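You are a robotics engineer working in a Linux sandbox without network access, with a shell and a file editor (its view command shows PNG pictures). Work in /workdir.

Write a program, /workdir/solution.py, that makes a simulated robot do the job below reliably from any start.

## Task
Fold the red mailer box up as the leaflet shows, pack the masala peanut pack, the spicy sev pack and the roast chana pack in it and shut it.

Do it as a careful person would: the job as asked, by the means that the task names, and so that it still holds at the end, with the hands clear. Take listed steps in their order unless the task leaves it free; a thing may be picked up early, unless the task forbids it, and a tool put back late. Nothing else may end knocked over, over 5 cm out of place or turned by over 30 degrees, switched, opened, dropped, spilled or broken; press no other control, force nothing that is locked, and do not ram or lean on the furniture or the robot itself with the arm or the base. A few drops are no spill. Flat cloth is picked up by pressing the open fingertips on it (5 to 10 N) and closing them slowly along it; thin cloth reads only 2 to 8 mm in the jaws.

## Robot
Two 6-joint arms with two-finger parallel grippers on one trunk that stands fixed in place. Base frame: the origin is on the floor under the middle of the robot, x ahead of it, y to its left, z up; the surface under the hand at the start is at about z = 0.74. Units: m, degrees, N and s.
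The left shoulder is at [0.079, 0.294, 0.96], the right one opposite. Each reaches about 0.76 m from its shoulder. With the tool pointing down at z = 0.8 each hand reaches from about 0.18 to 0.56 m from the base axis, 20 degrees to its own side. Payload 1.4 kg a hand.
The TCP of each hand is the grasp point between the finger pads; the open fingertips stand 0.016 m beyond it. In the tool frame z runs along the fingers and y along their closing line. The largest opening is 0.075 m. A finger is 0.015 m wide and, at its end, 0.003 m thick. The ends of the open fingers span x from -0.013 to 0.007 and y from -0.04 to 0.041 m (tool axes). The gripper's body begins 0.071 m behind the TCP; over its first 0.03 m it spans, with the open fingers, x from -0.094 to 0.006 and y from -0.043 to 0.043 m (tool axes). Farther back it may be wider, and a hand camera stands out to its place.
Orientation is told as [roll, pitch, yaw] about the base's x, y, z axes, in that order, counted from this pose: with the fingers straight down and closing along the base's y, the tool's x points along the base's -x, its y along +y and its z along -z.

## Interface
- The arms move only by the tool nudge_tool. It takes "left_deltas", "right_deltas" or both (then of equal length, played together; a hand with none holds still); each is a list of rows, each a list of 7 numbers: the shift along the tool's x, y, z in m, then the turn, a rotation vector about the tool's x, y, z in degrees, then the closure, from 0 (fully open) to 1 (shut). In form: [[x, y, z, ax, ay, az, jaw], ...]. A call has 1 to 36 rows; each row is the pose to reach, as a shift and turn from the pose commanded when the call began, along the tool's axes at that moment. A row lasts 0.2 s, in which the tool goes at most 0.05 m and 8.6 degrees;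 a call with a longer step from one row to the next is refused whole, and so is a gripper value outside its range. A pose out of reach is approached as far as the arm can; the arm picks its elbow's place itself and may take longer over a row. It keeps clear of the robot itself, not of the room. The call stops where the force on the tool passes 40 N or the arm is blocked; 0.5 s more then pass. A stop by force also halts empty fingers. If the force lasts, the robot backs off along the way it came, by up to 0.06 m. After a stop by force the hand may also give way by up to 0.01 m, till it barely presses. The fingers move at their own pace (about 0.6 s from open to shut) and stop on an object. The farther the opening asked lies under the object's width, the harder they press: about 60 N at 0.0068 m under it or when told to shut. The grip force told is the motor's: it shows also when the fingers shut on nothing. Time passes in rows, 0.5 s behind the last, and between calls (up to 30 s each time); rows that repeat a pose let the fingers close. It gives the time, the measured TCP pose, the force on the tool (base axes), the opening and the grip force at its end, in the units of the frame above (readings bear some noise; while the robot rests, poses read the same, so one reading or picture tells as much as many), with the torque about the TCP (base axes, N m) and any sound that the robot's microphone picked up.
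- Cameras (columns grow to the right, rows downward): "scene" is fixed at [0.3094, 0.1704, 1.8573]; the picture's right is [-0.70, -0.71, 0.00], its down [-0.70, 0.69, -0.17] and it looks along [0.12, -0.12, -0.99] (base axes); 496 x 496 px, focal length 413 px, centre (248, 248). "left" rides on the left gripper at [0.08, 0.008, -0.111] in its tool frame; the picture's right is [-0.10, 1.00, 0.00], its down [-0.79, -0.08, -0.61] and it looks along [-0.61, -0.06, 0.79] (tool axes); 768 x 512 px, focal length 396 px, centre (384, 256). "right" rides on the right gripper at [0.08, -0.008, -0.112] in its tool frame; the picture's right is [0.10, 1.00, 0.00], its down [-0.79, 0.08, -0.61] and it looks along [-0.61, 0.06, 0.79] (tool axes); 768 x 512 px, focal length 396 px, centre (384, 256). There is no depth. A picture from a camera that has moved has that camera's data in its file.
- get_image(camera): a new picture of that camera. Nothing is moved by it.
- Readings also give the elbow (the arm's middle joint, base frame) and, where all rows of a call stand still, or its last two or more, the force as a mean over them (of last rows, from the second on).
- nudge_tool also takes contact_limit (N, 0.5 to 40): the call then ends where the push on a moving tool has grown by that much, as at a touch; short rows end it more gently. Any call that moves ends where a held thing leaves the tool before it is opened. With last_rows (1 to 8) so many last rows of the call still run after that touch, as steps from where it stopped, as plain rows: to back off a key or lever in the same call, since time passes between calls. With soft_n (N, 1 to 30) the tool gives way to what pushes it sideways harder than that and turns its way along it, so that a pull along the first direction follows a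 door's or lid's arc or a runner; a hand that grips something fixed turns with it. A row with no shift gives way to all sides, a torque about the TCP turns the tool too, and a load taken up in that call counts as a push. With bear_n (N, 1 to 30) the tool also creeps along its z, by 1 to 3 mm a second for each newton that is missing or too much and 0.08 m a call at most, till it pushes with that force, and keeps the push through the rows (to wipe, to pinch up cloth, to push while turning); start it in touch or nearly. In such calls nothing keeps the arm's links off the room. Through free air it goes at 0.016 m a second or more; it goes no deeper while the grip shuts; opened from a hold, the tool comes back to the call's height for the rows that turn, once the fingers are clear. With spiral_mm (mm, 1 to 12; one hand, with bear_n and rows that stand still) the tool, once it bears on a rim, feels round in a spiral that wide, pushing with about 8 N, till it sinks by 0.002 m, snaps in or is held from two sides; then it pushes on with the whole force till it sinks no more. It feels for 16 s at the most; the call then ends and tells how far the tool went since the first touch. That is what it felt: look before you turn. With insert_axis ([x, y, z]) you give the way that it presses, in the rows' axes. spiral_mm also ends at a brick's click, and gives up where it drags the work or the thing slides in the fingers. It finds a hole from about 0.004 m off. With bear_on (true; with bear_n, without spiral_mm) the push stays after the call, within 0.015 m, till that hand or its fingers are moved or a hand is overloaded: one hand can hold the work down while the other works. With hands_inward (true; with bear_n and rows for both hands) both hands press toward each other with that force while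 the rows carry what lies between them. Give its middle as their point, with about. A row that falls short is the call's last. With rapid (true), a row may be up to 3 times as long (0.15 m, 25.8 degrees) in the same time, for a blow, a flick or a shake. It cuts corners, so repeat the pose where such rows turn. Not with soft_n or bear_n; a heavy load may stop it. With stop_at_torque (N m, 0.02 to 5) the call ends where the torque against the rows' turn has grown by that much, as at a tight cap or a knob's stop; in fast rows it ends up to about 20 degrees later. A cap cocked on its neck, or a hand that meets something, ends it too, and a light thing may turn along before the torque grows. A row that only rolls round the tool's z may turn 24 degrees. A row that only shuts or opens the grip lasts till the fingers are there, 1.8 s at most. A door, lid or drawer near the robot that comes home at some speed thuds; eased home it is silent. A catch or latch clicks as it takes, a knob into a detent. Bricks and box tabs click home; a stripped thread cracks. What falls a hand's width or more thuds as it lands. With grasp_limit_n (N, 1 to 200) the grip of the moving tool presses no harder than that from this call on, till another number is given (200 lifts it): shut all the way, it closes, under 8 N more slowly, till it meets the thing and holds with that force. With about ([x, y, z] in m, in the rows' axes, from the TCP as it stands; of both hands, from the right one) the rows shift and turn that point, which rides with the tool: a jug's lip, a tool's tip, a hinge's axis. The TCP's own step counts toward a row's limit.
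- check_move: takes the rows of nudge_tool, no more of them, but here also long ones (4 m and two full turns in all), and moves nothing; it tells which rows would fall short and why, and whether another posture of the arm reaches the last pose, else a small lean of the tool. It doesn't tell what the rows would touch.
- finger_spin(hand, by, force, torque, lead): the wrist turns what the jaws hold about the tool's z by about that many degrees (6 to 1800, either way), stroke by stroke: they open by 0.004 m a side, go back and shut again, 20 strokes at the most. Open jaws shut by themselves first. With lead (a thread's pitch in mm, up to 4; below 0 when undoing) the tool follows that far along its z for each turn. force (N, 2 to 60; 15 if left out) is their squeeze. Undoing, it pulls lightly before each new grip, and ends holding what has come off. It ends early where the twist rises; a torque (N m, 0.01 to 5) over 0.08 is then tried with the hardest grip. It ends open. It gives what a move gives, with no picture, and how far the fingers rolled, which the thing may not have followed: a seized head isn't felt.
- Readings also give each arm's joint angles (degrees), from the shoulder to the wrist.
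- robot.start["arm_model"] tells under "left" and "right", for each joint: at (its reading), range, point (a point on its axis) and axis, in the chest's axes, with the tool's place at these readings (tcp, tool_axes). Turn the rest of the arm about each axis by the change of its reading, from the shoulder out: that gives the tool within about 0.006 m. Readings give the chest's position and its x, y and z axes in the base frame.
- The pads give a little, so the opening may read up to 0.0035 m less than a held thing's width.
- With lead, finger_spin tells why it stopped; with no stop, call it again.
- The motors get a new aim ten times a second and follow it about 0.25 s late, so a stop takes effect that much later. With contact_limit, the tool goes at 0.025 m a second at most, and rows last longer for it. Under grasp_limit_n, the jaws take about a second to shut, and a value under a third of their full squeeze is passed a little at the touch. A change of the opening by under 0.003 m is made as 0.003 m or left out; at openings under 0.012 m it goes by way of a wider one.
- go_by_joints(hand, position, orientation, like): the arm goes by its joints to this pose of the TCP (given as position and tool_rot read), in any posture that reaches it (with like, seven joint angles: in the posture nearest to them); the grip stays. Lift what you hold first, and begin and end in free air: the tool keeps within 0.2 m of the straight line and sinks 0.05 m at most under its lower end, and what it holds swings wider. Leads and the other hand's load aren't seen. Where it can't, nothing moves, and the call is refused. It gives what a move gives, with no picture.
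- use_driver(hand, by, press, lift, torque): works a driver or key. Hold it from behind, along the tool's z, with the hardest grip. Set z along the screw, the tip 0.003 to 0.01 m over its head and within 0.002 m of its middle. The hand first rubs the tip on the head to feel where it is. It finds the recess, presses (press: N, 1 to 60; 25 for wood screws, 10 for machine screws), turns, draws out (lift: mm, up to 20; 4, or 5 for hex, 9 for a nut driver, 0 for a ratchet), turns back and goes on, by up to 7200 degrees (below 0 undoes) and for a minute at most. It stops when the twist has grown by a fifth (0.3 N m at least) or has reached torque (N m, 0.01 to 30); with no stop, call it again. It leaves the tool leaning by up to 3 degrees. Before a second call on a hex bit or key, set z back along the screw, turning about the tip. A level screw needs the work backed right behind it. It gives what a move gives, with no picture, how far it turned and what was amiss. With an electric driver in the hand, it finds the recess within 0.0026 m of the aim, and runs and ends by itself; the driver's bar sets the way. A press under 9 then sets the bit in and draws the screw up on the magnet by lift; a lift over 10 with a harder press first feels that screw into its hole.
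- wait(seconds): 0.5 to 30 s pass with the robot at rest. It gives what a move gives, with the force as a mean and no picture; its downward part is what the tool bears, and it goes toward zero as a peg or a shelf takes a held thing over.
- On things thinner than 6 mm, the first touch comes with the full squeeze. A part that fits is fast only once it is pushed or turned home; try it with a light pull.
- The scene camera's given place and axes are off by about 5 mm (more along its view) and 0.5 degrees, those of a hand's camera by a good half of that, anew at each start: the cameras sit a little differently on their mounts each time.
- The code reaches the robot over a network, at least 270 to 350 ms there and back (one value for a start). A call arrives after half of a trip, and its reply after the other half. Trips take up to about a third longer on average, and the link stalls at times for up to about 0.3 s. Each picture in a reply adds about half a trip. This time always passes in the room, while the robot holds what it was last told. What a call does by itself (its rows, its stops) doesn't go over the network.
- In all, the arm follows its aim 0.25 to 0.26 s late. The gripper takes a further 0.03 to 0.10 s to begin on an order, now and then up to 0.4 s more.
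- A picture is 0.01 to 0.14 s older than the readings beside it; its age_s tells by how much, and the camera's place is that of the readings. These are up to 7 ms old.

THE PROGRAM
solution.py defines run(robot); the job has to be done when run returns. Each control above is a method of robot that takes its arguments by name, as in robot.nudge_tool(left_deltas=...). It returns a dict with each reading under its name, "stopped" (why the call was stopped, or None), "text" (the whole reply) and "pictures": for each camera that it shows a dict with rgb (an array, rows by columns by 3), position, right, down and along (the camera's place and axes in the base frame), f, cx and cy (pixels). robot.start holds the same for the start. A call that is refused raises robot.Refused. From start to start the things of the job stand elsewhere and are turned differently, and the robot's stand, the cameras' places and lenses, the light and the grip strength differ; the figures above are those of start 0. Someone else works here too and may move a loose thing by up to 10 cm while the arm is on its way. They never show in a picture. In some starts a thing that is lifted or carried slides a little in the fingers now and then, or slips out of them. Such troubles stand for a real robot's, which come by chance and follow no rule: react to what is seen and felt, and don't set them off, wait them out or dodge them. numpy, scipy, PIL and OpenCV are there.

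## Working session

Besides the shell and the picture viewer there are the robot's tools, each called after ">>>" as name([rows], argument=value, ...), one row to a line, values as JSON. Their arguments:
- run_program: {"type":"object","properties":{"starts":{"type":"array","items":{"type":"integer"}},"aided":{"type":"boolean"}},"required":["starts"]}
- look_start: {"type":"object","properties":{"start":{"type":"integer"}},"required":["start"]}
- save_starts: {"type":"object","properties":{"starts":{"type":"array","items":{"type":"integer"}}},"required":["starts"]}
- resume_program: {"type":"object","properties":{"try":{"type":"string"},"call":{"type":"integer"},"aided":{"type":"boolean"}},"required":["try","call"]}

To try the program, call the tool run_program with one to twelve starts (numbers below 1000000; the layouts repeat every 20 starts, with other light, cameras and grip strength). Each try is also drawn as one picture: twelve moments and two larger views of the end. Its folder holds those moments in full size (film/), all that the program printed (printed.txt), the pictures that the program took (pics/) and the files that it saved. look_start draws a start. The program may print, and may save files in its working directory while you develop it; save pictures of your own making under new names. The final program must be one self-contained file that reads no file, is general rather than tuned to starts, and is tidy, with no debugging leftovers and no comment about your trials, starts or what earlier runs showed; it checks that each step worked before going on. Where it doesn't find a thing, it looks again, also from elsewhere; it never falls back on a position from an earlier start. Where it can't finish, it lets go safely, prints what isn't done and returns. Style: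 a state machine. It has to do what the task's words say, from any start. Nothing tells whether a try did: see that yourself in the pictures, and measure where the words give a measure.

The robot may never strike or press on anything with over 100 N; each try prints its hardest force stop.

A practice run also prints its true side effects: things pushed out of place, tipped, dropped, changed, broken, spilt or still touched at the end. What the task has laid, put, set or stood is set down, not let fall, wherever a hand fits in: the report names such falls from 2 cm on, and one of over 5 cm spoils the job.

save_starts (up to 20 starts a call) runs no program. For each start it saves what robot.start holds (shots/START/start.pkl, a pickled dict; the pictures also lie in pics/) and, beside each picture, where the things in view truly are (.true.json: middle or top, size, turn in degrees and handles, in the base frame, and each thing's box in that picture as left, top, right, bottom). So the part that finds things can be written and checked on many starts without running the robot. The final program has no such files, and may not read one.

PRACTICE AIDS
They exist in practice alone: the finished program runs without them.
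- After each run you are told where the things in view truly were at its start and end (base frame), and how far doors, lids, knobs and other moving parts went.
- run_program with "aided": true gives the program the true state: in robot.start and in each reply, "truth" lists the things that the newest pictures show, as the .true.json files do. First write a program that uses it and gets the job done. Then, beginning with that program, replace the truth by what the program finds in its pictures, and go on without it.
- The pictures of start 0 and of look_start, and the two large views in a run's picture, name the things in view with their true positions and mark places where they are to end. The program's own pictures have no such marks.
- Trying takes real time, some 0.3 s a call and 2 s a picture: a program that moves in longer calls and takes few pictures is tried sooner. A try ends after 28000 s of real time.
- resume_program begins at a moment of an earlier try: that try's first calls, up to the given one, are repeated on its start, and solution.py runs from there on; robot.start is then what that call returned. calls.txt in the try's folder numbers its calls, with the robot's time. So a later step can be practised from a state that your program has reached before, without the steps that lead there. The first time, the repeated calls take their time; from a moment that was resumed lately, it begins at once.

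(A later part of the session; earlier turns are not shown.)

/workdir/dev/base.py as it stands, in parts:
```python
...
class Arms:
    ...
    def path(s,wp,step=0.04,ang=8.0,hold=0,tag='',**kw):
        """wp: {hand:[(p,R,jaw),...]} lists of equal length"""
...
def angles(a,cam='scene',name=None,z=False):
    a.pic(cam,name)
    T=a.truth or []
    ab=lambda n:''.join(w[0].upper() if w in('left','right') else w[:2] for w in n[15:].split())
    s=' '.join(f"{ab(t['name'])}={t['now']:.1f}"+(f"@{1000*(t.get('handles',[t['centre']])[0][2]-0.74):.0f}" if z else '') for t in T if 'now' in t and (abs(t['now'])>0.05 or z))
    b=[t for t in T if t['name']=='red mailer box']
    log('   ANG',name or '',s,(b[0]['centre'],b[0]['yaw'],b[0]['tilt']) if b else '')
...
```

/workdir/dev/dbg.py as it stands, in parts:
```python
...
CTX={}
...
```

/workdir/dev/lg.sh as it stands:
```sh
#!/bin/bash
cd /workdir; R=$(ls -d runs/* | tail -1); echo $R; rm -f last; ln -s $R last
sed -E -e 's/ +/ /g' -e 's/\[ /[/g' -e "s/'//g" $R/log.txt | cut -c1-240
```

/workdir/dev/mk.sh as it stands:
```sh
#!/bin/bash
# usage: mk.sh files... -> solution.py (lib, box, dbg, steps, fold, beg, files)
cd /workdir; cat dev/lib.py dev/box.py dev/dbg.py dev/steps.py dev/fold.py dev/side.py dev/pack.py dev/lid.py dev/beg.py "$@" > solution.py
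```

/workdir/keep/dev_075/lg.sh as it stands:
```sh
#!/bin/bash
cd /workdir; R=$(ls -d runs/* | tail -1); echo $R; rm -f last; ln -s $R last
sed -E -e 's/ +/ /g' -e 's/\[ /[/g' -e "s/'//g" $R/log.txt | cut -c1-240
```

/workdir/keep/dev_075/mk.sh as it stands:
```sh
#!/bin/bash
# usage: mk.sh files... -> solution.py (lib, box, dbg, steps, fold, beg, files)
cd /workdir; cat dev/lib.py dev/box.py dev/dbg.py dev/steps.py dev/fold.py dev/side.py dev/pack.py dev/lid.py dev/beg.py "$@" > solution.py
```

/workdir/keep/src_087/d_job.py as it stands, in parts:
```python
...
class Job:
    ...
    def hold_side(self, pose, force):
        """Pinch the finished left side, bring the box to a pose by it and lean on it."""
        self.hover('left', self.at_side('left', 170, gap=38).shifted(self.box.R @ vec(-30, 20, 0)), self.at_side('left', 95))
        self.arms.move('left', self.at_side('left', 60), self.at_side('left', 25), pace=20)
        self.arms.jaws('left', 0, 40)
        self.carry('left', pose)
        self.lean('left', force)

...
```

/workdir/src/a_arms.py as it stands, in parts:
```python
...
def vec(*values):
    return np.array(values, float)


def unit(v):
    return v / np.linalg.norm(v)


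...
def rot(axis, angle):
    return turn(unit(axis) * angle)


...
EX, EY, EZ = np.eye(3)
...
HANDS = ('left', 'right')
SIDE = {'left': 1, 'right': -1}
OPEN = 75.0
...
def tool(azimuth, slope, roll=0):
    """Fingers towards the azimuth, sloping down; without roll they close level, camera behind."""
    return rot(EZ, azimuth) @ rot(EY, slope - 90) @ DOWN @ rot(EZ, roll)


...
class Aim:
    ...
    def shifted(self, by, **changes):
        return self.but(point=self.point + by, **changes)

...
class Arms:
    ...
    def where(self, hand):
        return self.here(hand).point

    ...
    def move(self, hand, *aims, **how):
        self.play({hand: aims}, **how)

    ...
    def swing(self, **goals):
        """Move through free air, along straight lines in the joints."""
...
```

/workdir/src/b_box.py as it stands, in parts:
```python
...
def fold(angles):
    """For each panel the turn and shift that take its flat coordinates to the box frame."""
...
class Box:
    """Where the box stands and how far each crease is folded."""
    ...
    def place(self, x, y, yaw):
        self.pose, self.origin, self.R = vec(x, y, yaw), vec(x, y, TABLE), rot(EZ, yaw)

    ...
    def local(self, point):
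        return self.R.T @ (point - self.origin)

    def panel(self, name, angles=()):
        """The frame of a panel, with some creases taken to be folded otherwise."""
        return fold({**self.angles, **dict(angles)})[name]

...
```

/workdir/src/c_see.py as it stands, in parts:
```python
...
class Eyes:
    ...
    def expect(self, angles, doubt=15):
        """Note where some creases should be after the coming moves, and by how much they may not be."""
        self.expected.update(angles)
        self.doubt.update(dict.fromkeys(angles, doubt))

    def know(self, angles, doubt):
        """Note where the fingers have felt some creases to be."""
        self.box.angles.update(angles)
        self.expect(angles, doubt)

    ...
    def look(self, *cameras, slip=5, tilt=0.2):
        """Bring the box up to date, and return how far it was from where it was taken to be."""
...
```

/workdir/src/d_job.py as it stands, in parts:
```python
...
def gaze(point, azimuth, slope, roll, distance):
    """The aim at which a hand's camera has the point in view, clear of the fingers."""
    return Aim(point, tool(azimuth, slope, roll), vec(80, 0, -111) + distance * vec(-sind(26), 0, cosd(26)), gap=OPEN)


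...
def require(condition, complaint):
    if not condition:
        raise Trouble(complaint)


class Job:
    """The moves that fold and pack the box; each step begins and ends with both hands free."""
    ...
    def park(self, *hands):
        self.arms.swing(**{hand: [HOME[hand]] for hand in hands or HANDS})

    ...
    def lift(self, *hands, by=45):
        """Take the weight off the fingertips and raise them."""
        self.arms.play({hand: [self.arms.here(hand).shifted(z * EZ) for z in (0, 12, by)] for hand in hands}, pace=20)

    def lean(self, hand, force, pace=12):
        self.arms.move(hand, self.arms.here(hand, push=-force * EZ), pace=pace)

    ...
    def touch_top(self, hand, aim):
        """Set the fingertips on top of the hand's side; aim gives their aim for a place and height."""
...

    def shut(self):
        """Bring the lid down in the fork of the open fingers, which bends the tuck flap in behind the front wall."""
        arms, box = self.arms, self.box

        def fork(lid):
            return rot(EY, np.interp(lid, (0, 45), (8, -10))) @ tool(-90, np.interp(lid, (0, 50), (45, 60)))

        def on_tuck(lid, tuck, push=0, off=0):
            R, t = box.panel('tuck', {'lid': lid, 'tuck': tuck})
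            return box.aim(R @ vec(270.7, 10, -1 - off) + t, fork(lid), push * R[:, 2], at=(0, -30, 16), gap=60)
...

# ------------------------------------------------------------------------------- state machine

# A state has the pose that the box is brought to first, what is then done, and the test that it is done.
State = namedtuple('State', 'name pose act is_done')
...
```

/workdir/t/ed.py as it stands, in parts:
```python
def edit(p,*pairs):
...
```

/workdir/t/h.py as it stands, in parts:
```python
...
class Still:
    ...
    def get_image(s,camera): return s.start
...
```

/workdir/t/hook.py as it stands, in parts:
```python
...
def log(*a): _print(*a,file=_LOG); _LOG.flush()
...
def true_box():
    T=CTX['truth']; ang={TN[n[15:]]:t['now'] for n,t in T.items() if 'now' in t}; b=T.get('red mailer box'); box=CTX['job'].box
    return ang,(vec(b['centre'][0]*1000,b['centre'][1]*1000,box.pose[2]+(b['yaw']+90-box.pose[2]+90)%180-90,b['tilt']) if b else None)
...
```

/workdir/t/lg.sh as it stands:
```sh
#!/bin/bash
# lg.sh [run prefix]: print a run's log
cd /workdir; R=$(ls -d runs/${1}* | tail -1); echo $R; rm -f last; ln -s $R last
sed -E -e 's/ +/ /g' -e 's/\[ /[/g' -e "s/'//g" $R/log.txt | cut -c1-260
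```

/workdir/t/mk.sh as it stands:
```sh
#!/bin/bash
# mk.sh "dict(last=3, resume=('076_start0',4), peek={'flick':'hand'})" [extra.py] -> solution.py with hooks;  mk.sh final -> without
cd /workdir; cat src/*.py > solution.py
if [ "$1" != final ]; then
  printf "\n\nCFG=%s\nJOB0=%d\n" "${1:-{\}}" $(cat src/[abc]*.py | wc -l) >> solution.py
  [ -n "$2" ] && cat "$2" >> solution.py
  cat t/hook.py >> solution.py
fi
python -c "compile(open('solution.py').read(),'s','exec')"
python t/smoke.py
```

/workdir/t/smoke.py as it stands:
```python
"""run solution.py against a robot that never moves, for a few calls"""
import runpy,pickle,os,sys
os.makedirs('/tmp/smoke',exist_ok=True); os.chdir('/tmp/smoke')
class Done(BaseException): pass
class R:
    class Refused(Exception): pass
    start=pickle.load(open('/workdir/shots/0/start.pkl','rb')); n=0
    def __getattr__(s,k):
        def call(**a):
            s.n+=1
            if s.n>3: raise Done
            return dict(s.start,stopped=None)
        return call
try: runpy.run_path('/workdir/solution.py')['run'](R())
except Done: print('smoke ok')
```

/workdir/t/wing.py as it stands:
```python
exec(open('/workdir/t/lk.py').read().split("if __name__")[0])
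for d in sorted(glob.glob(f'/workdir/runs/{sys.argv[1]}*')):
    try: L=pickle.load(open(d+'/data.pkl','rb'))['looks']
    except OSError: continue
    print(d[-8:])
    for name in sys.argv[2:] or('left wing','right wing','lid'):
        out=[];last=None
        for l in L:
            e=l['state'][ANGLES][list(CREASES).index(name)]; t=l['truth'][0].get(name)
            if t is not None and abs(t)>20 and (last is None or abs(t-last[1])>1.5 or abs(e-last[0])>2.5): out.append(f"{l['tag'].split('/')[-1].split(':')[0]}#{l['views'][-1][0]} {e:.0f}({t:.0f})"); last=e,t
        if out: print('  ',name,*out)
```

```bash
cd /workdir; python t/wing.py 091 'left wing' 'right wing' 2>&1 | cut -c1-220; python t/wing.py 090 'left wing' 'right wing' | cut -c1-200;  python t/wing.py 087 'left wing' 'right wing' | cut -c1-200; grep -n "deeper" keep/src_087/d_job.py keep/src_090/d_job.py
```

```text
_start11
   left wing inspect#344 93(93) inspect#344 65(93) hover#347 93(93) carry_by_side#367 93(88) inspect#414 90(86) hover#438 87(86) shut#481 86(89)
   right wing fold_right_wing#311 91(93) inspect#435 90(89)
_start13
   left wing inspect#350 97(97) inspect#350 72(97) hover#353 97(97) inspect#390 97(89) hover#479 90(89) hover#494 87(89)
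   right wing fold_right_wing#319 90(92) inspect#411 90(85) inspect#438 87(85) shut#457 88(89)
_start14
   left wing inspect#368 93(93) inspect#368 66(93) inspect#368 93(93) inspect#408 92(90)
   right wing fold_right_wing#337 93(94) inspect#429 94(86) shut#475 93(88)
_start16
   left wing inspect#424 97(96) inspect#464 96(90) hover#488 93(90) shut#531 98(90) shut#531 112(90) shut#531 91(90) shut#531 45(90) shut#531 91(90) shut#531 104(90) shut#531 91(90) shut#531 86(90) shut#531 91(90) hover#
   right wing inspect#400 92(94) inspect#485 94(84) hover#488 85(84) shut#531 84(89) shut#531 81(89) shut#531 84(89) shut#531 102(89) shut#531 84(89) shut#531 56(89) shut#531 84(89) shut#531 100(89) shut#531 84(89)
_start17
   left wing inspect#364 100(100) shut#494 99(105) shut#517 99(103) back_off#536 99(104)
   right wing fold_right_wing#333 97(101) fold_right_wing#333 67(101) fold_right_wing#333 55(101) inspect#340 99(101) inspect#425 101(98) shut#471 99(101) shut#494 99(105) shut#517 99(102) back_off#536 99(104)
_start18
   left wing inspect#357 94(94) inspect#398 94(88) hover#411 92(88) inspect#448 89(88)
   right wing fold_right_wing#326 94(95) inspect#420 94(90) shut#490 92(96)
_start19
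   left wing inspect#375 100(100) inspect#375 -148(100) inspect#375 100(100) shut#482 94(100) shut#482 99(100) shut#482 107(100) shut#482 101(100) shut#482 -71(100) shut#482 176(100) shut#482 99(100) shut#482 105(100) sh
   right wing fold_right_wing#344 89(91) inspect#436 90(85) hover#439 87(85) inspect#463 84(85) shut#482 84(91) shut#482 92(91) shut#482 84(91) shut#482 97(91) shut#482 85(91) shut#482 123(91) shut#482 120(91) shut#482 8
1_start8
   left wing inspect#328 100(100) inspect#328 -32(100) inspect#328 100(100) shut#437 42(100) shut#437 99(100) shut#437 124(100) shut#437 99(100) shut#437 139(100) shut#437 99(100) shut#437 113(100) shut#437 97(100) shut#
   right wing inspect#304 97(97) inspect#391 97(86) shut#437 97(89) shut#437 183(89) shut#437 97(89) shut#437 44(89) shut#437 97(89) shut#437 103(89) shut#437 97(89) shut#437 101(89) shut#437 97(89) shut#437 131(89) shut
_start11
   right wing hover#299 0(34)
_start12
   left wing inspect#356 93(92) inspect#356 70(92) hover#359 93(92) inspect#396 93(87) inspect#417 90(87) shut#463 88(89)
   right wing fold_right_wing#325 92(94) inspect#417 93(87) hover#420 89(87) inspect#444 86(87) shut#463 87(89)
_start13
_start14
_start15
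   left wing inspect#375 93(91) inspect#415 92(87) hover#439 88(87) shut#513 87(89)
   right wing fold_right_wing#344 88(90) inspect#436 88(85) back_off#463 84(85) shut#513 85(89)
_start16
_start10
   left wing fold_left_wing#336 84(83) shut#436 81(89)
   right wing fold_right_wing#313 88(89)
7_start3
7_start4
7_start5
7_start6
7_start7
   left wing fold_left_wing#311 81(80) shut#410 80(89)
   right wing fold_right_wing#288 80(81) shut#410 81(89)
7_start8
7_start9
   left wing fold_left_wing#311 87(87) stow#359 86(84) shut#410 84(89)
   right wing fold_right_wing#288 86(87)
keep/src_090/d_job.py:585:        deeper = self.on_lid('lid', {}, (184, s * 40, CARD), R, gap=10)
keep/src_090/d_job.py:586:        arms.move(hand, astride(150, 30), deeper.but(gap=30), deeper, pace=12, rest=2)
```

```bash
cd /workdir; awk '/^== 11/{c=1} /^== 99/{c=0} c' runs/091_start18/log.txt | sed -E 's/ +/ /g' | grep -vE "^s .*park" | cut -c1-120 | head -75; ls runs/091_start18/pics | grep right.png | tail -22 | tr '\n' ' '
```

```text
== 11 pack the masala peanut pack #376 t743 real1115
s #380 find_pack:633/pick:641 r at[-140 -194 22] e[0 1 0] w75
s #382 pick:643/pack:686 r at[-160 -212 98] e[ 0 -1 3] w64
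m #384 pick:649/pack:686 r at[-160 -212 12] e[ 1 -1 2] w64
j #385 pick:650/pack:686 r (0, 16) w40.9
m #386 pick:652/pack:686 r at[-164 -210 116] e[-3 0 -4] w41
s #387 hover:104/stow:660 r at[-33 33 124] e[-3 0 -1] w41
L #389 confirm:100/hover:105 sr 0.85 [412 70 26] d[-1.4 -0.3 -0.4] 
m #390 stow:662/pack:687 r at[-3 33 6] e[-6 0 -1] w41
j #391 stow:664/pack:687 r (47.9,) w47.9
m #392 stow:665/pack:687 r at[-28 34 123] e[ 2 1 -2] w48
s #393 is_in_box:676/pack:688 r at[-1 0 -3] e[-1 0 -3] w75
L #398 inspect:97 slr 0.94 [415 76 19] d[-1.2 -5. -0. ] Lw94(88)
== 12 pack the spicy sev pack #398 t778 real1150
s #402 find_pack:633/pick:641 r at[ -64 -243 22] e[0 2 0] w75
s #404 pick:643/pack:686 r at[ -68 -254 94] e[ 0 -2 2] w64
m #406 pick:649/pack:686 r at[ -67 -253 11] e[ 1 -1 3] w64
j #407 pick:650/pack:686 r (0, 16) w40.9
m #408 pick:652/pack:686 r at[ -70 -252 114] e[-3 0 -4] w41
s #409 hover:104/stow:660 r at[-33 -34 125] e[-3 -1 0] w41
L #411 confirm:100/hover:105 sr 0.84 [415 78 19] d[-0.8 -2.7 -0.3] 
m #412 stow:662/pack:687 r at[ -3 -33 5] e[-6 0 -1] w41
j #413 stow:664/pack:687 r (47.9,) w47.9
m #414 stow:665/pack:687 r at[-30 -33 123] e[ 0 0 -2] w48
s #415 is_in_box:676/pack:688 r at[-1 2 2] e[-1 2 2] w75
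L #420 inspect:97 slr 0.96 [416 79 18] d[-1.4 -1.3 -0.6] 
== 13 pack the roast chana pack #420 t810 real1185
s #421 hover:104/make_room:670 r at[-30 2 128] e[0 2 3] w0
L #423 confirm:100/hover:105 sr 0.90 [415 78 18] d[-1.8 -1.5 -0.5] 
m #424 make_room:671/pack:684 r at[ 4 3 22] e[ 1 3 15] w0
m #425 make_room:672/pack:684 r at[ 9 5 22] e[ 6 5 16] w44
m #426 make_room:673/pack:684 r at[-29 -1 122] e[ 1 -1 -3] w44
s #430 find_pack:633/pick:641 r at[ 3 -280 22] e[-1 1 0] w75
s #432 pick:643/pack:686 r at[ 6 -282 96] e[-1 -3 3] w64
m #434 pick:649/pack:686 r at[ 7 -281 11] e[ 0 -2 3] w64
j #435 pick:650/pack:686 r (0, 16) w40.9
m #436 pick:652/pack:686 r at[ 4 -280 111] e[-3 -1 -7] w41
s #437 hover:104/stow:660 r at[-32 0 120] e[-2 0 -5] w41
L #439 confirm:100/hover:105 sr 0.89 [417 85 18] d[-0.9 -6.2 -0.7] 
m #440 stow:662/pack:687 r at[ 0 1 22] e[-3 1 15] w41
j #441 stow:664/pack:687 r (47.9,) w47.9
m #442 stow:665/pack:687 r at[-29 1 124] e[ 1 1 -1] w48
s #443 is_in_box:676/pack:688 r at[-1 0 -3] e[-1 0 -3] w75
L #448 inspect:97 slr 0.98 [418 87 18] d[-1.3 -3.7 -0.9] 
== 14 shut the lid #448 t860 real1236
s #449 hover:104/touch_top:528 r at[ 14 -88 106] e[-1 -1 1] w0
L #451 confirm:100/hover:105 sr 0.99 [417 89 18] d[-2. -1.8 -0.9] 
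m #452 touch_top:530/shut:708 r at[ 14 -88 69] e[-1 0 9] w0
m #453 lean:123/shut:709 r at[ 14 -89 67] e[-1 -1 -2] w0
m #454 lean:123/shut:710 r at[ 12 -90 63] e[-1 -1 -4] w0
s #455 shut:715 l at[122 13 243] e[-1 3 2] w60
m #456 shut:716 l at[123 10 205] e[ 1 0 -2] w60
m #457 shut:717 l at[-32 11 160] e[ 0 1 -2] w60
m #458 shut:719 l at[-42 12 102] e[-2 2 4] w60
m #459 shut:721 l at[-45 9 78] e[ 3 -1 5] w60
m #460 shut:722 l at[-1 13 76] e[6 3 3] w75
m #461 shut:723 l at[-2 15 73] e[4 5 3] w75
m #462 shut:724 l at[ -3 12 147] e[-1 2 -4] w75
m #463 lift:120/shut:725 r at[ 10 -90 106] e[-2 1 -2] w0
s #464 shut:726 l at[ 0 2 45] e[0 2 0] w75
s #464 shut:726 r at[ 0 0 42] e[ 0 0 -3] w75
L #467 shut:727 slr 0.83 0.85 0.82 0.84 0.81 0.84 [418 90 18] d[-0.6 -1.1 -0.9] lid83 tuck88(97)~10 Rt85(94) Ri95(86)
L #471 inspect:97 slr 0.90 [419 91 18] d[-0. -0.3 -0.7] tuck88(97)~10 Rt85(94)
== 14 shut the lid #471 t912 real1309
s #472 hover:104/touch_top:528 r at[ 14 -88 106] e[-1 0 1] w0
L #474 confirm:100/hover:105 sr 0.94 [418 90 18] d[-1.4 -1.1 -0.9] tuck88(97)~10 Rt85(94) Ri95(86)
m #475 touch_top:530/shut:708 r at[ 14 -88 69] e[-1 0 9] w0
m #476 lean:123/shut:709 r at[ 14 -90 66] e[ 0 -2 -3] w0
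m #477 lean:123/shut:710 r at[ 13 -91 63] e[-1 -1 -3] w0
s #478 shut:715 l at[-84 14 78] e[0 4 0] w60
m #479 shut:716 l at[-69 -1 64] e[ 14 -11 21] w60
m #480 shut:717 l at[-52 -5 63] e[ 10 -15 24] w60
m #481 shut:719 l at[-18 9 101] e[26 -1 8] w60
m #482 shut:721 l at[-20 5 83] e[31 -5 14] w60
m #483 shut:722 l at[ 20 7 102] e[29 -3 32] w74
448_right.png 453_right.png 457_right.png 460_right.png 466_right.png 468_right.png 470_right.png 476_right.png 481_right.png 485_right.png 488_right.png 504_right.png 508_right.png 511_right.png 527_right.png 531_right.png 534_right.png 550_right.png 554_right.png 557_right.png 573_right.png 577_right.png 
```

```bash
cd /workdir; awk '/^== 14/{c=1} c' runs/091_start17/log.txt | sed -E 's/ +/ /g' | grep -vE "^s " | cut -c1-150 | grep -E "^L|shut:72[123]|==|PRINT"; for r in 090_start12 090_start15 087_start7 087_start9 087_start10; do echo $r;  grep -E "shut" runs/$r/log.txt | grep -E "^m.* l at|^L" | tail -7| sed -E 's/ +/ /g' | cut -c1-100 | tail -6; done; sed -n 1,200p t/dry.py | head -80
```

```text
== 14 shut the lid #452 t881 real1217
L #455 confirm:100/hover:105 sr 0.96 [426 77 24] d[3.8 3. 0.3] Rt85(92) Ri95(88)
m #463 shut:721 l at[-44 9 82] e[ 4 -1 8] w60
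m #464 shut:722 l at[ 3 10 79] e[9 0 6] w75
m #465 shut:723 l at[ 1 12 77] e[7 2 7] w75
L #471 shut:727 slr 0.87 0.88 0.87 [423 76 24] d[ 2.4 1. -0.4] lid79 tuck90(99) Rt85(95) Ri95(86)
L #475 inspect:97 slr 0.94 [424 77 24] d[ 2.6 1.8 -0.3] tuck90(99) Rt85(95)
== 14 shut the lid #475 t929 real1286
L #478 confirm:100/hover:105 sr 0.97 [424 77 23] d[ 2.6 1.8 -0.6] tuck90(99) Rt85(95) Ri95(86)
m #486 shut:721 l at[-21 5 86] e[30 -5 17] w60
m #487 shut:722 l at[ 19 1 105] e[28 -9 35] w74
m #488 shut:723 l at[17 6 97] e[26 -4 29] w74
L #494 shut:727 slr 0.85 [408 72 30] d[ 5.5 3.4 -0.2] lid83(80) tuck89(98)~12 Lw99(105) Rw99(105) Rt85(95) Ri95(85)
L #498 inspect:97 slr 0.92 [408 73 30] d[4.8 4.1 0.2] tuck89(98)~12 Lw99(105) Rw99(105) Rt85(95) Ri95(85)
== 14 shut the lid #498 t974 real1355
L #501 confirm:100/hover:105 sr 0.95 [408 73 30] d[4.7 3.8 0.1] tuck88(98) Lw99(105) Rw99(105) Rt85(95) Ri95(85)
m #509 shut:721 l at[-24 8 87] e[28 -2 19] w60
m #510 shut:722 l at[ 15 1 104] e[25 -9 35] w74
m #511 shut:723 l at[13 5 98] e[23 -5 31] w74
L #517 shut:727 slr 0.88 0.86 [392 61 42] d[ 5.8 4.1 -0.3] lid81 tuck88(98) Rt85(95) Ri95(85)
L #521 inspect:97 slr 0.91 [391 62 42] d[5.3 4.6 0.2] tuck88(98) Rt85(95)
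== 14 shut the lid #521 t1021 real1417
L #524 confirm:100/hover:105 sl 0.88 [391 62 42] d[4.5 5.3 0.2] tuck88(98) Rt85(95)
 PRINT Trouble while trying to shut the lid: the left hand has missed the card
== 99 back off #526 t1034 real1429
L #536 inspect:97/back_off:146 slr 0.87 0.91 [405 60 43] d[4.9 5.1 0.2] front85(89) lid83 tuck87(97) Lw100(104)~12 Rw100(104)~12
 PRINT The box is folded, packed and shut.
090_start12
m #454 shut:716 l at[-41 11 101] e[1 1 4] w60
m #455 shut:718 l at[-41 7 83] e[ 8 -3 10] w60
m #456 shut:719 l at[-7 16 66] e[ 0 6 -5] w75
m #457 shut:720 l at[-8 18 65] e[-1 8 -5] w75
m #458 shut:721 l at[ -3 13 148] e[-1 3 -3] w75
L #463 shut:724 slr 0.86 0.86 0.85 [415 72 25] d[15.6 -2.7 -0.3] lid90 tuck87~5 Lt82(87) Li98(92) Rt
090_start15
m #504 shut:716 l at[-46 12 102] e[-5 2 5] w60
m #505 shut:718 l at[-47 9 80] e[ 2 -1 7] w60
m #506 shut:719 l at[-1 12 73] e[5 2 0] w75
m #507 shut:720 l at[-7 17 66] e[-1 7 -4] w75
m #508 shut:721 l at[ -1 11 147] e[ 1 1 -4] w75
L #513 shut:724 slr 0.86 0.91 0.88 [418 66 25] d[ 3.7 0.2 -0.2] lid90 tuck87~12
087_start7
m #434 shut:657 l at[-20 11 99] e[23 1 4] w60
m #435 shut:658 l at[-24 7 79] e[27 -3 8] w60
m #436 shut:659 l at[ 8 16 81] e[16 6 10] w74
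m #437 shut:660 l at[ 7 17 79] e[15 7 11] w74
m #438 shut:661 l at[ -3 14 148] e[ 1 4 -2] w75
L #443 shut:665 slr 0.82 [412 67 27] d[ 2.4 -0.2 0. ] lid75(92)~4 tuck94(88)~5 Lw80(89) Rw81(88) Rt8
087_start9
m #401 shut:657 l at[-43 11 102] e[-3 1 3] w60
m #402 shut:658 l at[-43 8 80] e[ 5 -2 6] w60
m #403 shut:659 l at[-5 15 67] e[ 1 5 -6] w75
m #404 shut:660 l at[-6 17 65] e[ 0 7 -6] w75
m #405 shut:661 l at[ -1 11 148] e[ 0 1 -4] w75
L #410 shut:665 slr 0.84 [415 71 27] d[-1.9 0.5 0. ] lid90 tuck86(88)~5 Lw84(89) Rt82(94) Ri98(86)
087_start10
m #427 shut:657 l at[-45 12 102] e[-4 2 5] w60
m #428 shut:658 l at[-49 12 77] e[0 2 4] w60
m #429 shut:659 l at[-4 15 71] e[ 2 5 -2] w75
m #430 shut:660 l at[-8 18 64] e[-1 8 -6] w75
m #431 shut:661 l at[ -2 12 150] e[-1 2 -2] w74
L #436 shut:665 slr 0.85 [418 68 25] d[-2.9 4.9 1. ] lid90 tuck88~25 Lw81(89) Rt82(95) Ri98(85)
"""mock run of the final-form source: joint margins and clearances. usage: dry.py starts [first state] [last state]"""
exec(open('/workdir/t/h.py').read()); sys.path.insert(0,'/workdir/dev'); sys.dont_write_bytecode=True
import geo as G, inspect
OLD={n:n for n in('front','back','lid','tuck')}
for s in HANDS:
    for a,b in(('front ear','fear'),('back ear','bear'),('outer','outer'),('top','top'),('inner','inner'),('wing','wing')): OLD[f'{s} {a}']=b+s[0].upper()
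ALL=os.environ.get('ALL'); FAST=os.environ.get('FAST'); DRAW=os.environ.get('DRAW','').split(','); ims=[]
def caller():
    return '/'.join(f'{f.function}:{f.lineno}' for f in inspect.stack(0)[2:] if f.filename.endswith('d_job.py') and f.function not in('run','<lambda>'))
def put(self,h,p,R):
    self.reading[h+'_position']=p/1000; self.reading[h+'_tool_rot']=Rotation.from_matrix(R@DOWN).as_euler('xyz',degrees=True); self.reading[h+'_joint angles']=np.insert(inverse(h,p,R),2,0)
def play(self,paths,pace=40,bend=8,rest=0,**o):
    box=JOB.box; tag=caller(); free=inspect.stack(0)[1].function=='swing'; worst={}; mm=(99,); gap=(999,); ch=999; lean=0
    cmd={h:self.rows(h,a,pace,bend) for h,a in paths.items()}; sent=dict(self.sent); self.sent={h:read_pose(self.reading,h) for h in HANDS}
    real={h:self.rows(h,[a.but(push=(0,0,0),gap=a.gap) for a in aims],20,10) for h,aims in paths.items()}; self.sent=sent
    for h,aims in paths.items():
        self.aim[h]=aims[-1]
        for a in aims:
            q=inverse(h,a.tcp,a.R); m=min((q-JOINT_LOW).min(),(JOINT_HIGH-q).min(),q[2]-20)
            if m<mm[0]: mm=(round(m),h[0],q.round())
    CALLS[0]+=1; CALLS[1]+=max(map(len,cmd.values()))
    for i in range(max(map(len,cmd.values()))):
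        for h in cmd: *self.sent[h],self.gap[h]=cmd[h][min(i,len(cmd[h])-1)]
        if not FAST or 'shove' in tag: gap=min(gap,G.armgap(*[G.armpts(h,*self.sent[h],1-self.gap[h]/75) for h in HANDS]))
    for i in range(max(map(len,real.values())))[::-1][::2 if FAST else 1][::-1]:
        for h in real:
            p,R,g=real[h][min(i,len(real[h])-1)]; put(self,h,p,R); pts=G.armpts(h,p,R,1-g/75); ch=min(ch,G.chest(pts))
            for part,P in pts.items():
                for n,c,Q,half in THINGS:
                    d=np.linalg.norm(np.maximum(np.abs((P-c)@Q)-half,0),axis=1).min()
                    if d<15 and 'pick' not in tag and d<worst.get((h[0],part,n),(99,))[0]: worst[(h[0],part,n)]=(d,part)
            for d,part,panel in [] if FAST else G.clear(pts,box.origin,box.pose[2],{OLD[k]:v for k,v in box.angles.items()},15 if free else 6):
                if not(free or ALL or panel=='table') or not free and (part[0]=='f' and int(part[1:])<=16 or part=='tip'): continue
                k=(h[0],'f' if part[0]=='f' else part,panel)
                if d<worst.get(k,(99,))[0]: worst[k]=(d,part)
    for h in HANDS: self.reading[h+'_grip_width']=max(self.gap[h],HOLD[h],8*('roll_side' in tag))/1000
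    out=' '.join(f'{k[0]}.{v[1]}-{k[2]}:{v[0]:.0f}' for k,v in sorted(worst.items(),key=lambda x:x[1][0])[:4])
    if mm[0]<5: out+=f' MARGIN{mm}'
    if gap[0]<28: out+=f' GAP{gap}'
    if ch<15: out+=f' CHEST{ch}'
    if out and (tag,out) not in SEEN: print(ST,tag,out); SEEN.add((tag,out))
    if any(d and tag.startswith(d) for d in DRAW):
        for az,el in ((box.pose[2]+270,15),(box.pose[2]+180,15),(180,89)): ims.append(G.preview(box.origin,box.pose[2],{OLD[k]:v for k,v in box.angles.items()},[G.armpts(h,*read_pose(self.reading,h),1-self.gap[h]/75) for h in HANDS],az,el,label=tag))
    return 0
def jaws(self,h,gap,force=200):
    self.gap[h]=gap; HOLD[h]=41 if force==16 else 0 if force==200 else 3; self.reading[h+'_grip_width']=max(gap,HOLD[h])/1000; CALLS[0]+=1; return 1
def look(self,*c,**k): self.views=dict.fromkeys(c,0); CALLS[2]+=len(c); self.box.angles.update(self.expected); self.expected={}; return 0
def find_blank(self,cam): t=T['red mailer box']; self.box.place(t['centre'][0]*1000,t['centre'][1]*1000,(t['yaw']+180)%180-90)
def take(self,cam):
    v=View(cam,self.robot.start['pictures'][cam],self.arms.reading); return v
def pack_pose(n,v,e): t=T[n]; return vec(*t['centre'])*1000-(0,0,9),t['yaw']
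def pack_spot(n,v,e): return np.tile(JOB.box.origin if 'is_in_box' in caller() else vec(*T[n]['centre'])*1000,(400,1)),0
_shove=Job.shove
def shove(self,poses):
    P=np.vstack([np.linspace(a,b,12) for a,b in zip([self.box.pose]+poses,poses)]); w={}
    for p in P:
        W=Box(*p).origin+RIM@rot(EZ,p[2]).T; w['x']=max(w.get('x',0),W[:,0].max())
        for n,c,Q,half in THINGS[:1]: w[n]=min(w.get(n,99),np.linalg.norm(np.maximum(np.abs((W-c)@Q)-half,0)[:,:2],axis=1).min())
    if w['x']>722 or w['tray']<15: print(ST,'shove',P[0],P[-1],np.round(list(w.values())))
    _shove(self,poses)
Arms.play,Arms.jaws,Arms.settle,Eyes.look,Eyes.find_blank,Eyes.find_fingers,Eyes.take,Job.shove=play,jaws,lambda s,h:0,look,find_blank,lambda s,v:0,take,shove
_where=Arms.where
Arms.where=lambda s,h:_where(s,h)+(10*EZ if 'touch_top' in caller() else 0)
SEEN=set(); first,last=(int(a) for a in (sys.argv[2:]+['0','99'][len(sys.argv)-2:]))
for ST in eval('['+sys.argv[1]+']'):
    T=truth_of(ST); r=still(ST)[0]; JOB=Job(r);  HOLD=dict.fromkeys(HANDS,0); CALLS=[0,0,0]; s=T['spicy sev pack']; ps=[vec(*T[n]['centre'])*1000 for n in TINTS]
    THINGS=[('tray',vec(*ps[1][:2],747),rot(EZ,heading(ps[2]-ps[0])+90),vec(68,128,7))]+[('pack',vec(*T[n]['centre'])*1000,rot(EZ,T[n]['yaw']),vec(39,21,9)) for n in TINTS]
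    for k,state in enumerate(STATES):
        if k>last: break
        if k<first:
            if k==first-1: exec(os.environ.get('SET',''))
            continue
        try: JOB.bring_box(state.pose); JOB.arms.clicks=2*(k>=4)+2*(k>=6); state.act(JOB); JOB.inspect()
        except Trouble as t: print(ST,state.name,'TROUBLE',t); JOB.eyes.look()
        if not state.is_done(JOB): print(ST,state.name,'not done')
print('calls, rows, pictures',CALLS)
if ims: sheet(ims,3,1)
```

```bash
cd /workdir; cat t/ed.py; cat > /tmp/e1.py <<'E'
import sys; sys.path.insert(0,'/workdir/t')
from ed import edit
edit('d',
(("    def shut(self):\n","\n\n# ------------------------------------------------------------------------------- state machine"),
'''    def hold_side(self):
        """Hold the box down by the top of its right side, leaning out of the lid's way."""
        box = self.box
        self.touch_top('right', lambda across, z: box.aim((15, -87.5 - across, z), rot(EX, 35) @ tool(0, 75), gap=0))
        self.lean('right', 10)
        self.lean('right', 22)
        require(box.local(self.arms.where('right'))[2] > 58, 'the finger has slid off the right side')

    def fork(self, lid):
        """The turn of the left hand that has one finger on the tuck flap and the other over the lid."""
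        return rot(EY, np.interp(lid, (0, 40, 62), (8, 0, -20))) @ tool(-90, np.interp(lid, (0, 50), (45, 55)))

    def lead_tuck_in(self):
        """Swing the lid down by its tuck flap, and bend that in far enough to pass behind the front wall."""
        arms, box, lid, tuck = self.arms, self.box, self.box.angles['lid'], self.box.angles['tuck']

        def aim(lid, tuck, push=0, off=0):
            R, t = box.panel('tuck', {'lid': lid, 'tuck': tuck})
            return box.aim(R @ vec(np.interp(lid, (0, 35), (280, 275)), -25, -1 - off) + t, self.fork(lid),
                           push * R[:, 2], at=(0, -30, 16), gap=60)

        first, push = aim(lid, tuck, off=22), 4.5
        self.eyes.expect({'lid': 91, 'tuck': 88}, 12)
        arms.swing(left=[first.shifted(box.R @ vec(0, 145, 45), gap=60), first.shifted(35 * EZ)])
        arms.move('left', first, pace=20)
        arms.move('left', aim(lid, tuck, 0.5), *[aim(angle, tuck + more, force) for angle, more, force in (
            (-15, 3, 0.8), (0, 6, 1), (12, 10, 1.5)) if angle > lid], pace=12)
        arms.move('left', aim(22, 80, 2.5), aim(29, 93, 3.5), aim(35, 105, 4), aim(40, 115, push), pace=10)
        for _ in range(3):
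            lag = (arms.aim['left'].point - arms.where('left')) @ unit(arms.aim['left'].push)
            if lag < 2:
                break
            push = min(8, push + 0.35 * lag)
            arms.move('left', aim(40, 115, push), pace=8)
        arms.move('left', aim(50, 115, push), aim(60, 115, push), aim(66, 110, push - 1), pace=8)

    def shut(self):
        arms, box = self.arms, self.box

        def on_top(lid, push, gap=OPEN):
            R, t = box.panel('lid', {'lid': lid})
            return box.aim(R @ vec(185.7, -25, -1) + t, self.fork(min(lid, 130 - lid)), push * R[:, 2],
                           at=(0, gap / 2, 16), gap=gap)

        self.hold_side()
        self.lead_tuck_in()
        arms.move('left', on_top(72, 3.5, 68), on_top(80, 4), on_top(88, 6), pace=8)
        arms.move('left', on_top(90, 12), pace=8, rest=2)
        arms.move('left', on_top(88, 0), on_top(70, 0), on_top(70, 0).shifted(60 * EZ, pace=30), pace=8)
        self.lift('right')
        arms.swing(**{hand: [gaze(box.origin + 45 * EZ, -SIDE[hand] * 75, 45, 0, 340)] for hand in HANDS})
        self.eyes.look('scene', *HANDS)
'''))
E
python /tmp/e1.py; tail -100 src/d_job.py | head -70 | tail -15; cat t/dryall.sh
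```

```text
def edit(p,*pairs):
    p='/workdir/src/'+{'a':'a_arms','b':'b_box','c':'c_see','d':'d_job'}[p]+'.py'; s=open(p).read()
    for a,b in pairs:
        if isinstance(a,tuple):
            i=s.index(a[0]); j=s.index(a[1],i); s=s[:i]+b+s[j:]
        else:
            assert a in s,a
            s=s.replace(a,b)
    open(p,'w').write(s)
            State(f'lock the {side} side', SIDE_POSE[side],
                  lambda job: job.press_side(side), lambda job: side in job.pressed))


def pack_state(name):
    return State(f'pack the {name}', FLAP_POSE['left'], lambda job: job.pack(name), lambda job: name in job.packed)


STATES = (
    State('find the blank', None, Job.survey, lambda job: job.found),
    State('prop the lid up', WALL_POSE, Job.prop_lid, lambda job: job.is_folded(back=7) or job.is_folded(front=25)),
    State('fold the front wall', WALL_POSE, Job.fold_front,
          lambda job: job.is_folded(front=79) or job.is_folded(back=50)),
    State('fold the back wall', WALL_POSE, Job.fold_back,
          lambda job: job.is_folded(back=82 if job.box.pose[2] > 45 else 50)),
#!/bin/bash
cd /workdir; (FAST=1 python t/dry.py 0,1,2,3,4,5,6,7,8,9 $@ > /tmp/d1.txt &  FAST=1 python t/dry.py 10,11,12,13,14,15,16,17,18,19 $@ > /tmp/d2.txt; wait)
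cat /tmp/d1.txt /tmp/d2.txt | python -c "
import sys,re,collections
B=collections.defaultdict(list)
for l in sys.stdin:
    p=l.split(); m=re.findall(r'(\S+-(?:pack|tray)):(\d+)',l)
    for k,v in m: B[p[1],k].append((int(v),int(p[0])))
    for k in('MARGIN','GAP','CHEST'):
        for v in re.findall(k+r'\(?(-?\d+)',l): B[p[1],k].append((int(v),int(p[0])))
    if 'TROUBLE' in l or p[1]=='shove': print(l.strip())
for k,v in B.items():
    if min(v)[0]<(28 if k[1]=='GAP' else 3 if k[1]=='MARGIN' else 10): print(*k,sorted(v)[:3])
"
```

```bash
cd /workdir; python - <<'E'
import sys; sys.path.insert(0,'/workdir/t')
from ed import edit
edit('d',("np.interp(lid, (0, 40, 62), (8, 0, -20))) @ tool(-90, np.interp(lid, (0, 50), (45, 55)))","np.interp(lid, (0, 40, 62, 90), (8, 0, -20, -8))) @ tool(-90, np.interp(lid, (0, 50), (45, 55)))"),
("self.fork(min(lid, 130 - lid))","self.fork(lid)"))
E
cat > /tmp/set14.txt <<'E'
JOB.box.place(*POSE0); JOB.found=True; JOB.arms.clicks=4
JOB.box.angles.update({'front':90,'back':90,'lid':LID0,'tuck':60,'left wing':88,'right wing':88,**{f'{h} {p}':a for h in HANDS for p,a in (('outer',90),('top',85),('inner',95),('front ear',90),('back ear',90))}}); JOB.park()
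E
for p in "412,70,28" "425,85,18" "400,60,36"; do echo $p; SET="POSE0=($p); LID0=-33; $(cat /tmp/set14.txt)" python t/dry.py 0 14 14; done
```

```text
412,70,28
0 hover:104/touch_top:528/hold_side:696/shut:737 r.f15-wingR:8
0 shut:743 l.f42-wingL:0 l.f58-tuck:12
calls, rows, pictures [16, 138, 8]
425,85,18
0 hover:104/touch_top:528/hold_side:696/shut:737 r.f15-wingR:8
0 lead_tuck_in:716/shut:738  MARGIN(-6, 'l', array([ 11.,  62.,  14.,  85.,  48., -50.]))
0 shut:743 l.f35-wingL:0
calls, rows, pictures [16, 142, 8]
400,60,36
0 hover:104/touch_top:528/hold_side:696/shut:737 r.f15-wingR:8
0 shut:743 l.f46-wingL:0 l.f74-tuck:0 l.f3-lid:2 l.body-tuck:13
calls, rows, pictures [16, 136, 8]
```

```bash
cd /workdir; t/mk.sh "dict(resume=('091_start14',14),tries=1,peek={'shut':'scene','lead_tuck':'scene'})"
```

```text
Trouble while trying to shut the lid: the box has been moved
smoke ok
```

>>> resume_program(try="091_start14", call=456, aided=true)

```text
start 14: the program ran to its end; ended at 950 s after 32 calls; force stops 0; side effects: none; picture: runs/093_start14/film.png
truly, at the start (base frame, m): red mailer box middle [0.382, 0.169, 0.741], turned -104.0 degrees; masala peanut pack middle [0.342, -0.178, 0.757], turned -101.0 degrees; red mailer box inside top [0.386, 0.168, 0.743], turned -104.0 degrees; spicy sev pack middle [0.417, -0.188, 0.757], turned -98.0 degrees; roast chana pack middle [0.493, -0.198, 0.757], turned -95.0 degrees; red mailer box right front ear middle [0.269, 0.079, 0.741], turned to -0.0 degrees (shut 90.0, open 0.0); red mailer box right outer wall middle [0.352, 0.047, 0.741], turned to -0.0 degrees (shut 90.0, open 0.0); pack tray middle [0.417, -0.188, 0.747], turned -98.0 degrees; red mailer box right wall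 top middle [0.343, 0.012, 0.741], turned to 0.0 degrees (shut 90.0, open 0.0); red mailer box front wall middle [0.296, 0.191, 0.741], turned to 0.0 degrees (shut 90.0, open 0.0); red mailer box right inner wall middle [0.335, -0.022, 0.741], turned to 0.0 degrees (shut 90.0, open 0.0); red mailer box right back ear middle [0.439, 0.037, 0.741], turned to 0.0 degrees (shut 90.0, open 0.0); red mailer box back wall middle [0.469, 0.148, 0.741], turned to -0.0 degrees (shut 90.0, open 0.0); red mailer box left front ear middle [0.325, 0.302, 0.741], turned to -0.0 degrees (shut 90.0, open 0.0); red mailer box left outer wall middle [0.413, 0.292, 0.741], turned to -0.0 degrees (shut 90.0, open 0.0); red mailer box right lid wing middle [0.528, 0.024, 0.741], turned to 0.0 degrees (shut 90.0, open 0.0)
truly, at the end (base frame, m): red mailer box middle [0.447, 0.07, 0.741], turned -79.0 degrees; pack tray middle [0.417, -0.188, 0.747], turned -98.0 degrees; red mailer box right wall top middle [0.464, -0.019, 0.807], turned to 88.6 degrees (shut 90.0, open 0.0); red mailer box right outer wall middle [0.464, -0.022, 0.774], turned to 89.6 degrees (shut 90.0, open 0.0); red mailer box right inner wall middle [0.463, -0.015, 0.775], turned to 90.9 degrees (shut 90.0, open 0.0); red mailer box left wall top middle [0.43, 0.159, 0.807], turned to 82.8 degrees (shut 90.0, open 0.0); red mailer box left outer wall middle [0.43, 0.162, 0.774], turned to 89.6 degrees (shut 90.0, open 0.0); red mailer box left inner wall middle [0.431, 0.155, 0.775], turned to 96.5 degrees (shut 90.0, open 0.0); red mailer box left lid wing middle [0.433, 0.151, 0.78], turned to 89.9 degrees (shut 90.0, open 0.0); red mailer box front wall middle [0.391, 0.059, 0.774], turned to 89.3 degrees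 (shut 90.0, open 0.0); red mailer box lid middle [0.447, 0.07, 0.804], turned to 91.3 degrees (shut 90.0, open 0.0); red mailer box back wall middle [0.502, 0.08, 0.774], turned to 91.1 degrees (shut 90.0, open 0.0)
truly, parts that move: red mailer box right front ear turns from 90 (shut) to 0 (open) degrees: -0 at the start, -0 to -0 on the way, -0 at the end; red mailer box right outer wall turns from 90 (shut) to 0 (open) degrees: -0 at the start, -0 to 90.3 on the way, 89.6 at the end; red mailer box right wall top turns from 90 (shut) to 0 (open) degrees: 0 at the start, 0 to 88.9 on the way, 88.6 at the end; red mailer box front wall turns from 90 (shut) to 0 (open) degrees: 0 at the start, 0 to 90.5 on the way, 89.3 at the end; red mailer box right inner wall turns from 90 (shut) to 0 (open) degrees: 0 at the start, 0 to 93.4 on the way, 90.9 at the end; red mailer box right back ear turns from 90 (shut) to 0 (open) degrees: 0 at the start, 0 to 0 on the way, 0 at the end; red mailer box back wall turns from 90 (shut) to 0 (open) degrees: -0 at the start, -0 to 91.2 on the way, 91.1 at the end; red mailer box left front ear turns from 90 (shut) to 0 (open) degrees: -0 at the start, -0 to -0 on the way, -0 at the end
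The box is folded, packed and shut.
```

```bash
cd /workdir; t/lg.sh | sed -E 's/ (R[tio]|Rbe|Rfe|Lt|Lfe)[0-9]+//g'
```

```text
runs/093_start14
== 14 shut the lid #456 t886 real0
s #457 hover:104/touch_top:528 r at[13 -89 107] e[-2 -2 2] w0
L #459 confirm:100/hover:105 sr 0.90 [418 65 25] d[-5.2 2.3 0.7] Rw92(86)
m #460 touch_top:530/hold_side:696 r at[15 -89 68] e[0 -1 8] w0
m #461 lean:123/hold_side:697 r at[14 -91 66] e[-1 -2 -2] w0
m #462 lean:123/hold_side:698 r at[13 -93 62] e[-1 -2 -3] w0
s #463 lead_tuck_in:716/shut:738 l at[129 -28 254] e[3 -3 7] w60
m #464 lead_tuck_in:717/shut:738 l at[127 -25 202] e[1 0 -10] w60
 SEE #465 lead_tuck_in:717/shut:738 [423. 63. 24. 0.] tuck50 Rw86 back90 lid-33 front90 Lw90
m #466 lead_tuck_in:718/shut:738 l at[-9 -24 189] e[-1 1 -2] w60
 SEE #467 lead_tuck_in:718/shut:738 [423. 63. 24. 0.] Rw86 tuck57 lid16 back91 Lw90 front90 Li96
m #468 lead_tuck_in:720/shut:738 l at[-47 -22 118] e[-14 3 6] w60
 SEE #469 lead_tuck_in:720/shut:738 [423. 63. 24. 0.] Rw88 lid61 tuck89 front90 Lw90 back87 Li96
m #470 lead_tuck_in:726/shut:738 l at[-26 -14 111] e[7 11 -1] w60
 SEE #471 lead_tuck_in:726/shut:738 [447. 70. 11. 0.] Rw89 lid64 tuck95 front90 Lw90 back86 Li96
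m #472 lead_tuck_in:727/shut:738 l at[-25 -24 79] e[22 1 10] w60
 SEE #473 lead_tuck_in:727/shut:738 [447. 70. 11. 0.] Rw89 tuck121 lid62 front90 back88 Lw90 Li96
m #474 shut:739 l at[-6 -18 70] e[0 7 -2] w75
 SEE #475 shut:739 [447. 70. 11. 0.] front89 Rw89 tuck88 lid91 back91 Lw90 Li96
m #476 shut:740 l at[-9 -17 67] e[-3 8 -3] w75
 SEE #477 shut:740 [447. 70. 11. 0.] front89 Rw89 tuck88 lid91 back91 Lw90 Li96
m #478 shut:741 l at[-2 -24 149] e[-1 1 -2] w74
 SEE #479 shut:741 [447. 70. 11. 0.] Rw89 lid91 front89 tuck88 back91 Lw90 Li96
m #480 lift:120/shut:742 r at[12 -91 104] e[-3 2 -3] w0
s #481 shut:743 l at[1 0 45] e[1 0 0] w74
s #481 shut:743 r at[-1 2 44] e[-1 2 -1] w75
L #484 shut:744 slr 0.43 0.40 0.45 0.46 0.32 0.71 0.73 [433 71 14] d[-13.6 0.8 2.9] front95(89) lid85(91) tuck96(88)~4 Lo97(90)~5
s #485 park:92/inspect:95 l at[45 365 206] e[-1 -4 1] w74
s #485 park:92/inspect:95 r at[-171 -249 203] e[-2 3 -2] w75
L #488 inspect:97 slr 0.77 [433 71 12] d[-14. 1.2 1.4] front95(89) lid85(91) tuck96(88)~4 Lo97(90)~4
 PRINT The box is folded, packed and shut.
END
t948 real87 calls488 off [-0.4 0.5 0.3 4.5 -0.4 0.9] [0.1 0.5 0.1 0.6 -2.2 -4.4]
```

```bash
cd /workdir
cat > /tmp/x1.py <<'E'

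def lead_tuck_in(self):
    arms, box, lid, tuck = self.arms, self.box, self.box.angles['lid'], self.box.angles['tuck']
    sag=np.zeros(3)
    def aim(lid, tuck, push=0, off=0, d=50):
        R, t = box.panel('tuck', {'lid': lid, 'tuck': tuck})
        return box.aim(R @ vec(230.7+d, -25, -1 - off) + t, self.fork(lid), push * R[:, 2], at=(0, -30, 16), gap=60).shifted(sag,gap=60)
    def see():
        CTX['job'].eyes.robot.get_image(camera='scene'); a,b=true_box(); R,t=fold(a)['tuck']
        p=Box(*(b[:3]+D0)).local(arms.where('left')); f=R.T@(p-t)
        log('  SEE',b,{k:round(a.get(k,-99)) for k in('back','lid','tuck','left wing','right wing')},'d',round(f[0]-230.7),'off',round(-f[2],1),'lag',box.R.T@(arms.where('left')-arms.aim['left'].point))
    CTX['job'].eyes.robot.get_image(camera='scene'); D0=box.pose-true_box()[1][:3]
    first = aim(lid, tuck, off=22)
    self.eyes.expect({'lid': 91, 'tuck': 88}, 12)
    arms.swing(left=[first.shifted(box.R @ vec(0, 145, 45), gap=60), first.shifted(35 * EZ)])
    arms.move('left', first, pace=20); see()
    sag=(first.point-arms.where('left'))*EZ
    arms.move('left', aim(lid, tuck, 0.5),pace=12); see()
    for row in ((-20,tuck+5,1),(-10,62,1.5),(-5,75,2.5),(0,90,3.5),(0,105,4),(0,116,4.5),(20,116,4.5),(40,116,4.5),(50,116,4.5),(60,115,4.5),(66,110,3.5)):
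        if row[0]>=0: sag=sag*.6
        arms.move('left', aim(*row,d=50 if row[1]<80 and row[0]<10 else 46), pace=10); see()
lead_tuck_in.__code__=lead_tuck_in.__code__.replace(co_qualname='Job.lead_tuck_in')
Job.lead_tuck_in=lead_tuck_in
E
t/mk.sh "dict(resume=('091_start14',14),tries=1,peek={'shut':'scene'})" /tmp/x1.py
```

```text
Trouble while trying to shut the lid: the box has been moved
smoke ok
```

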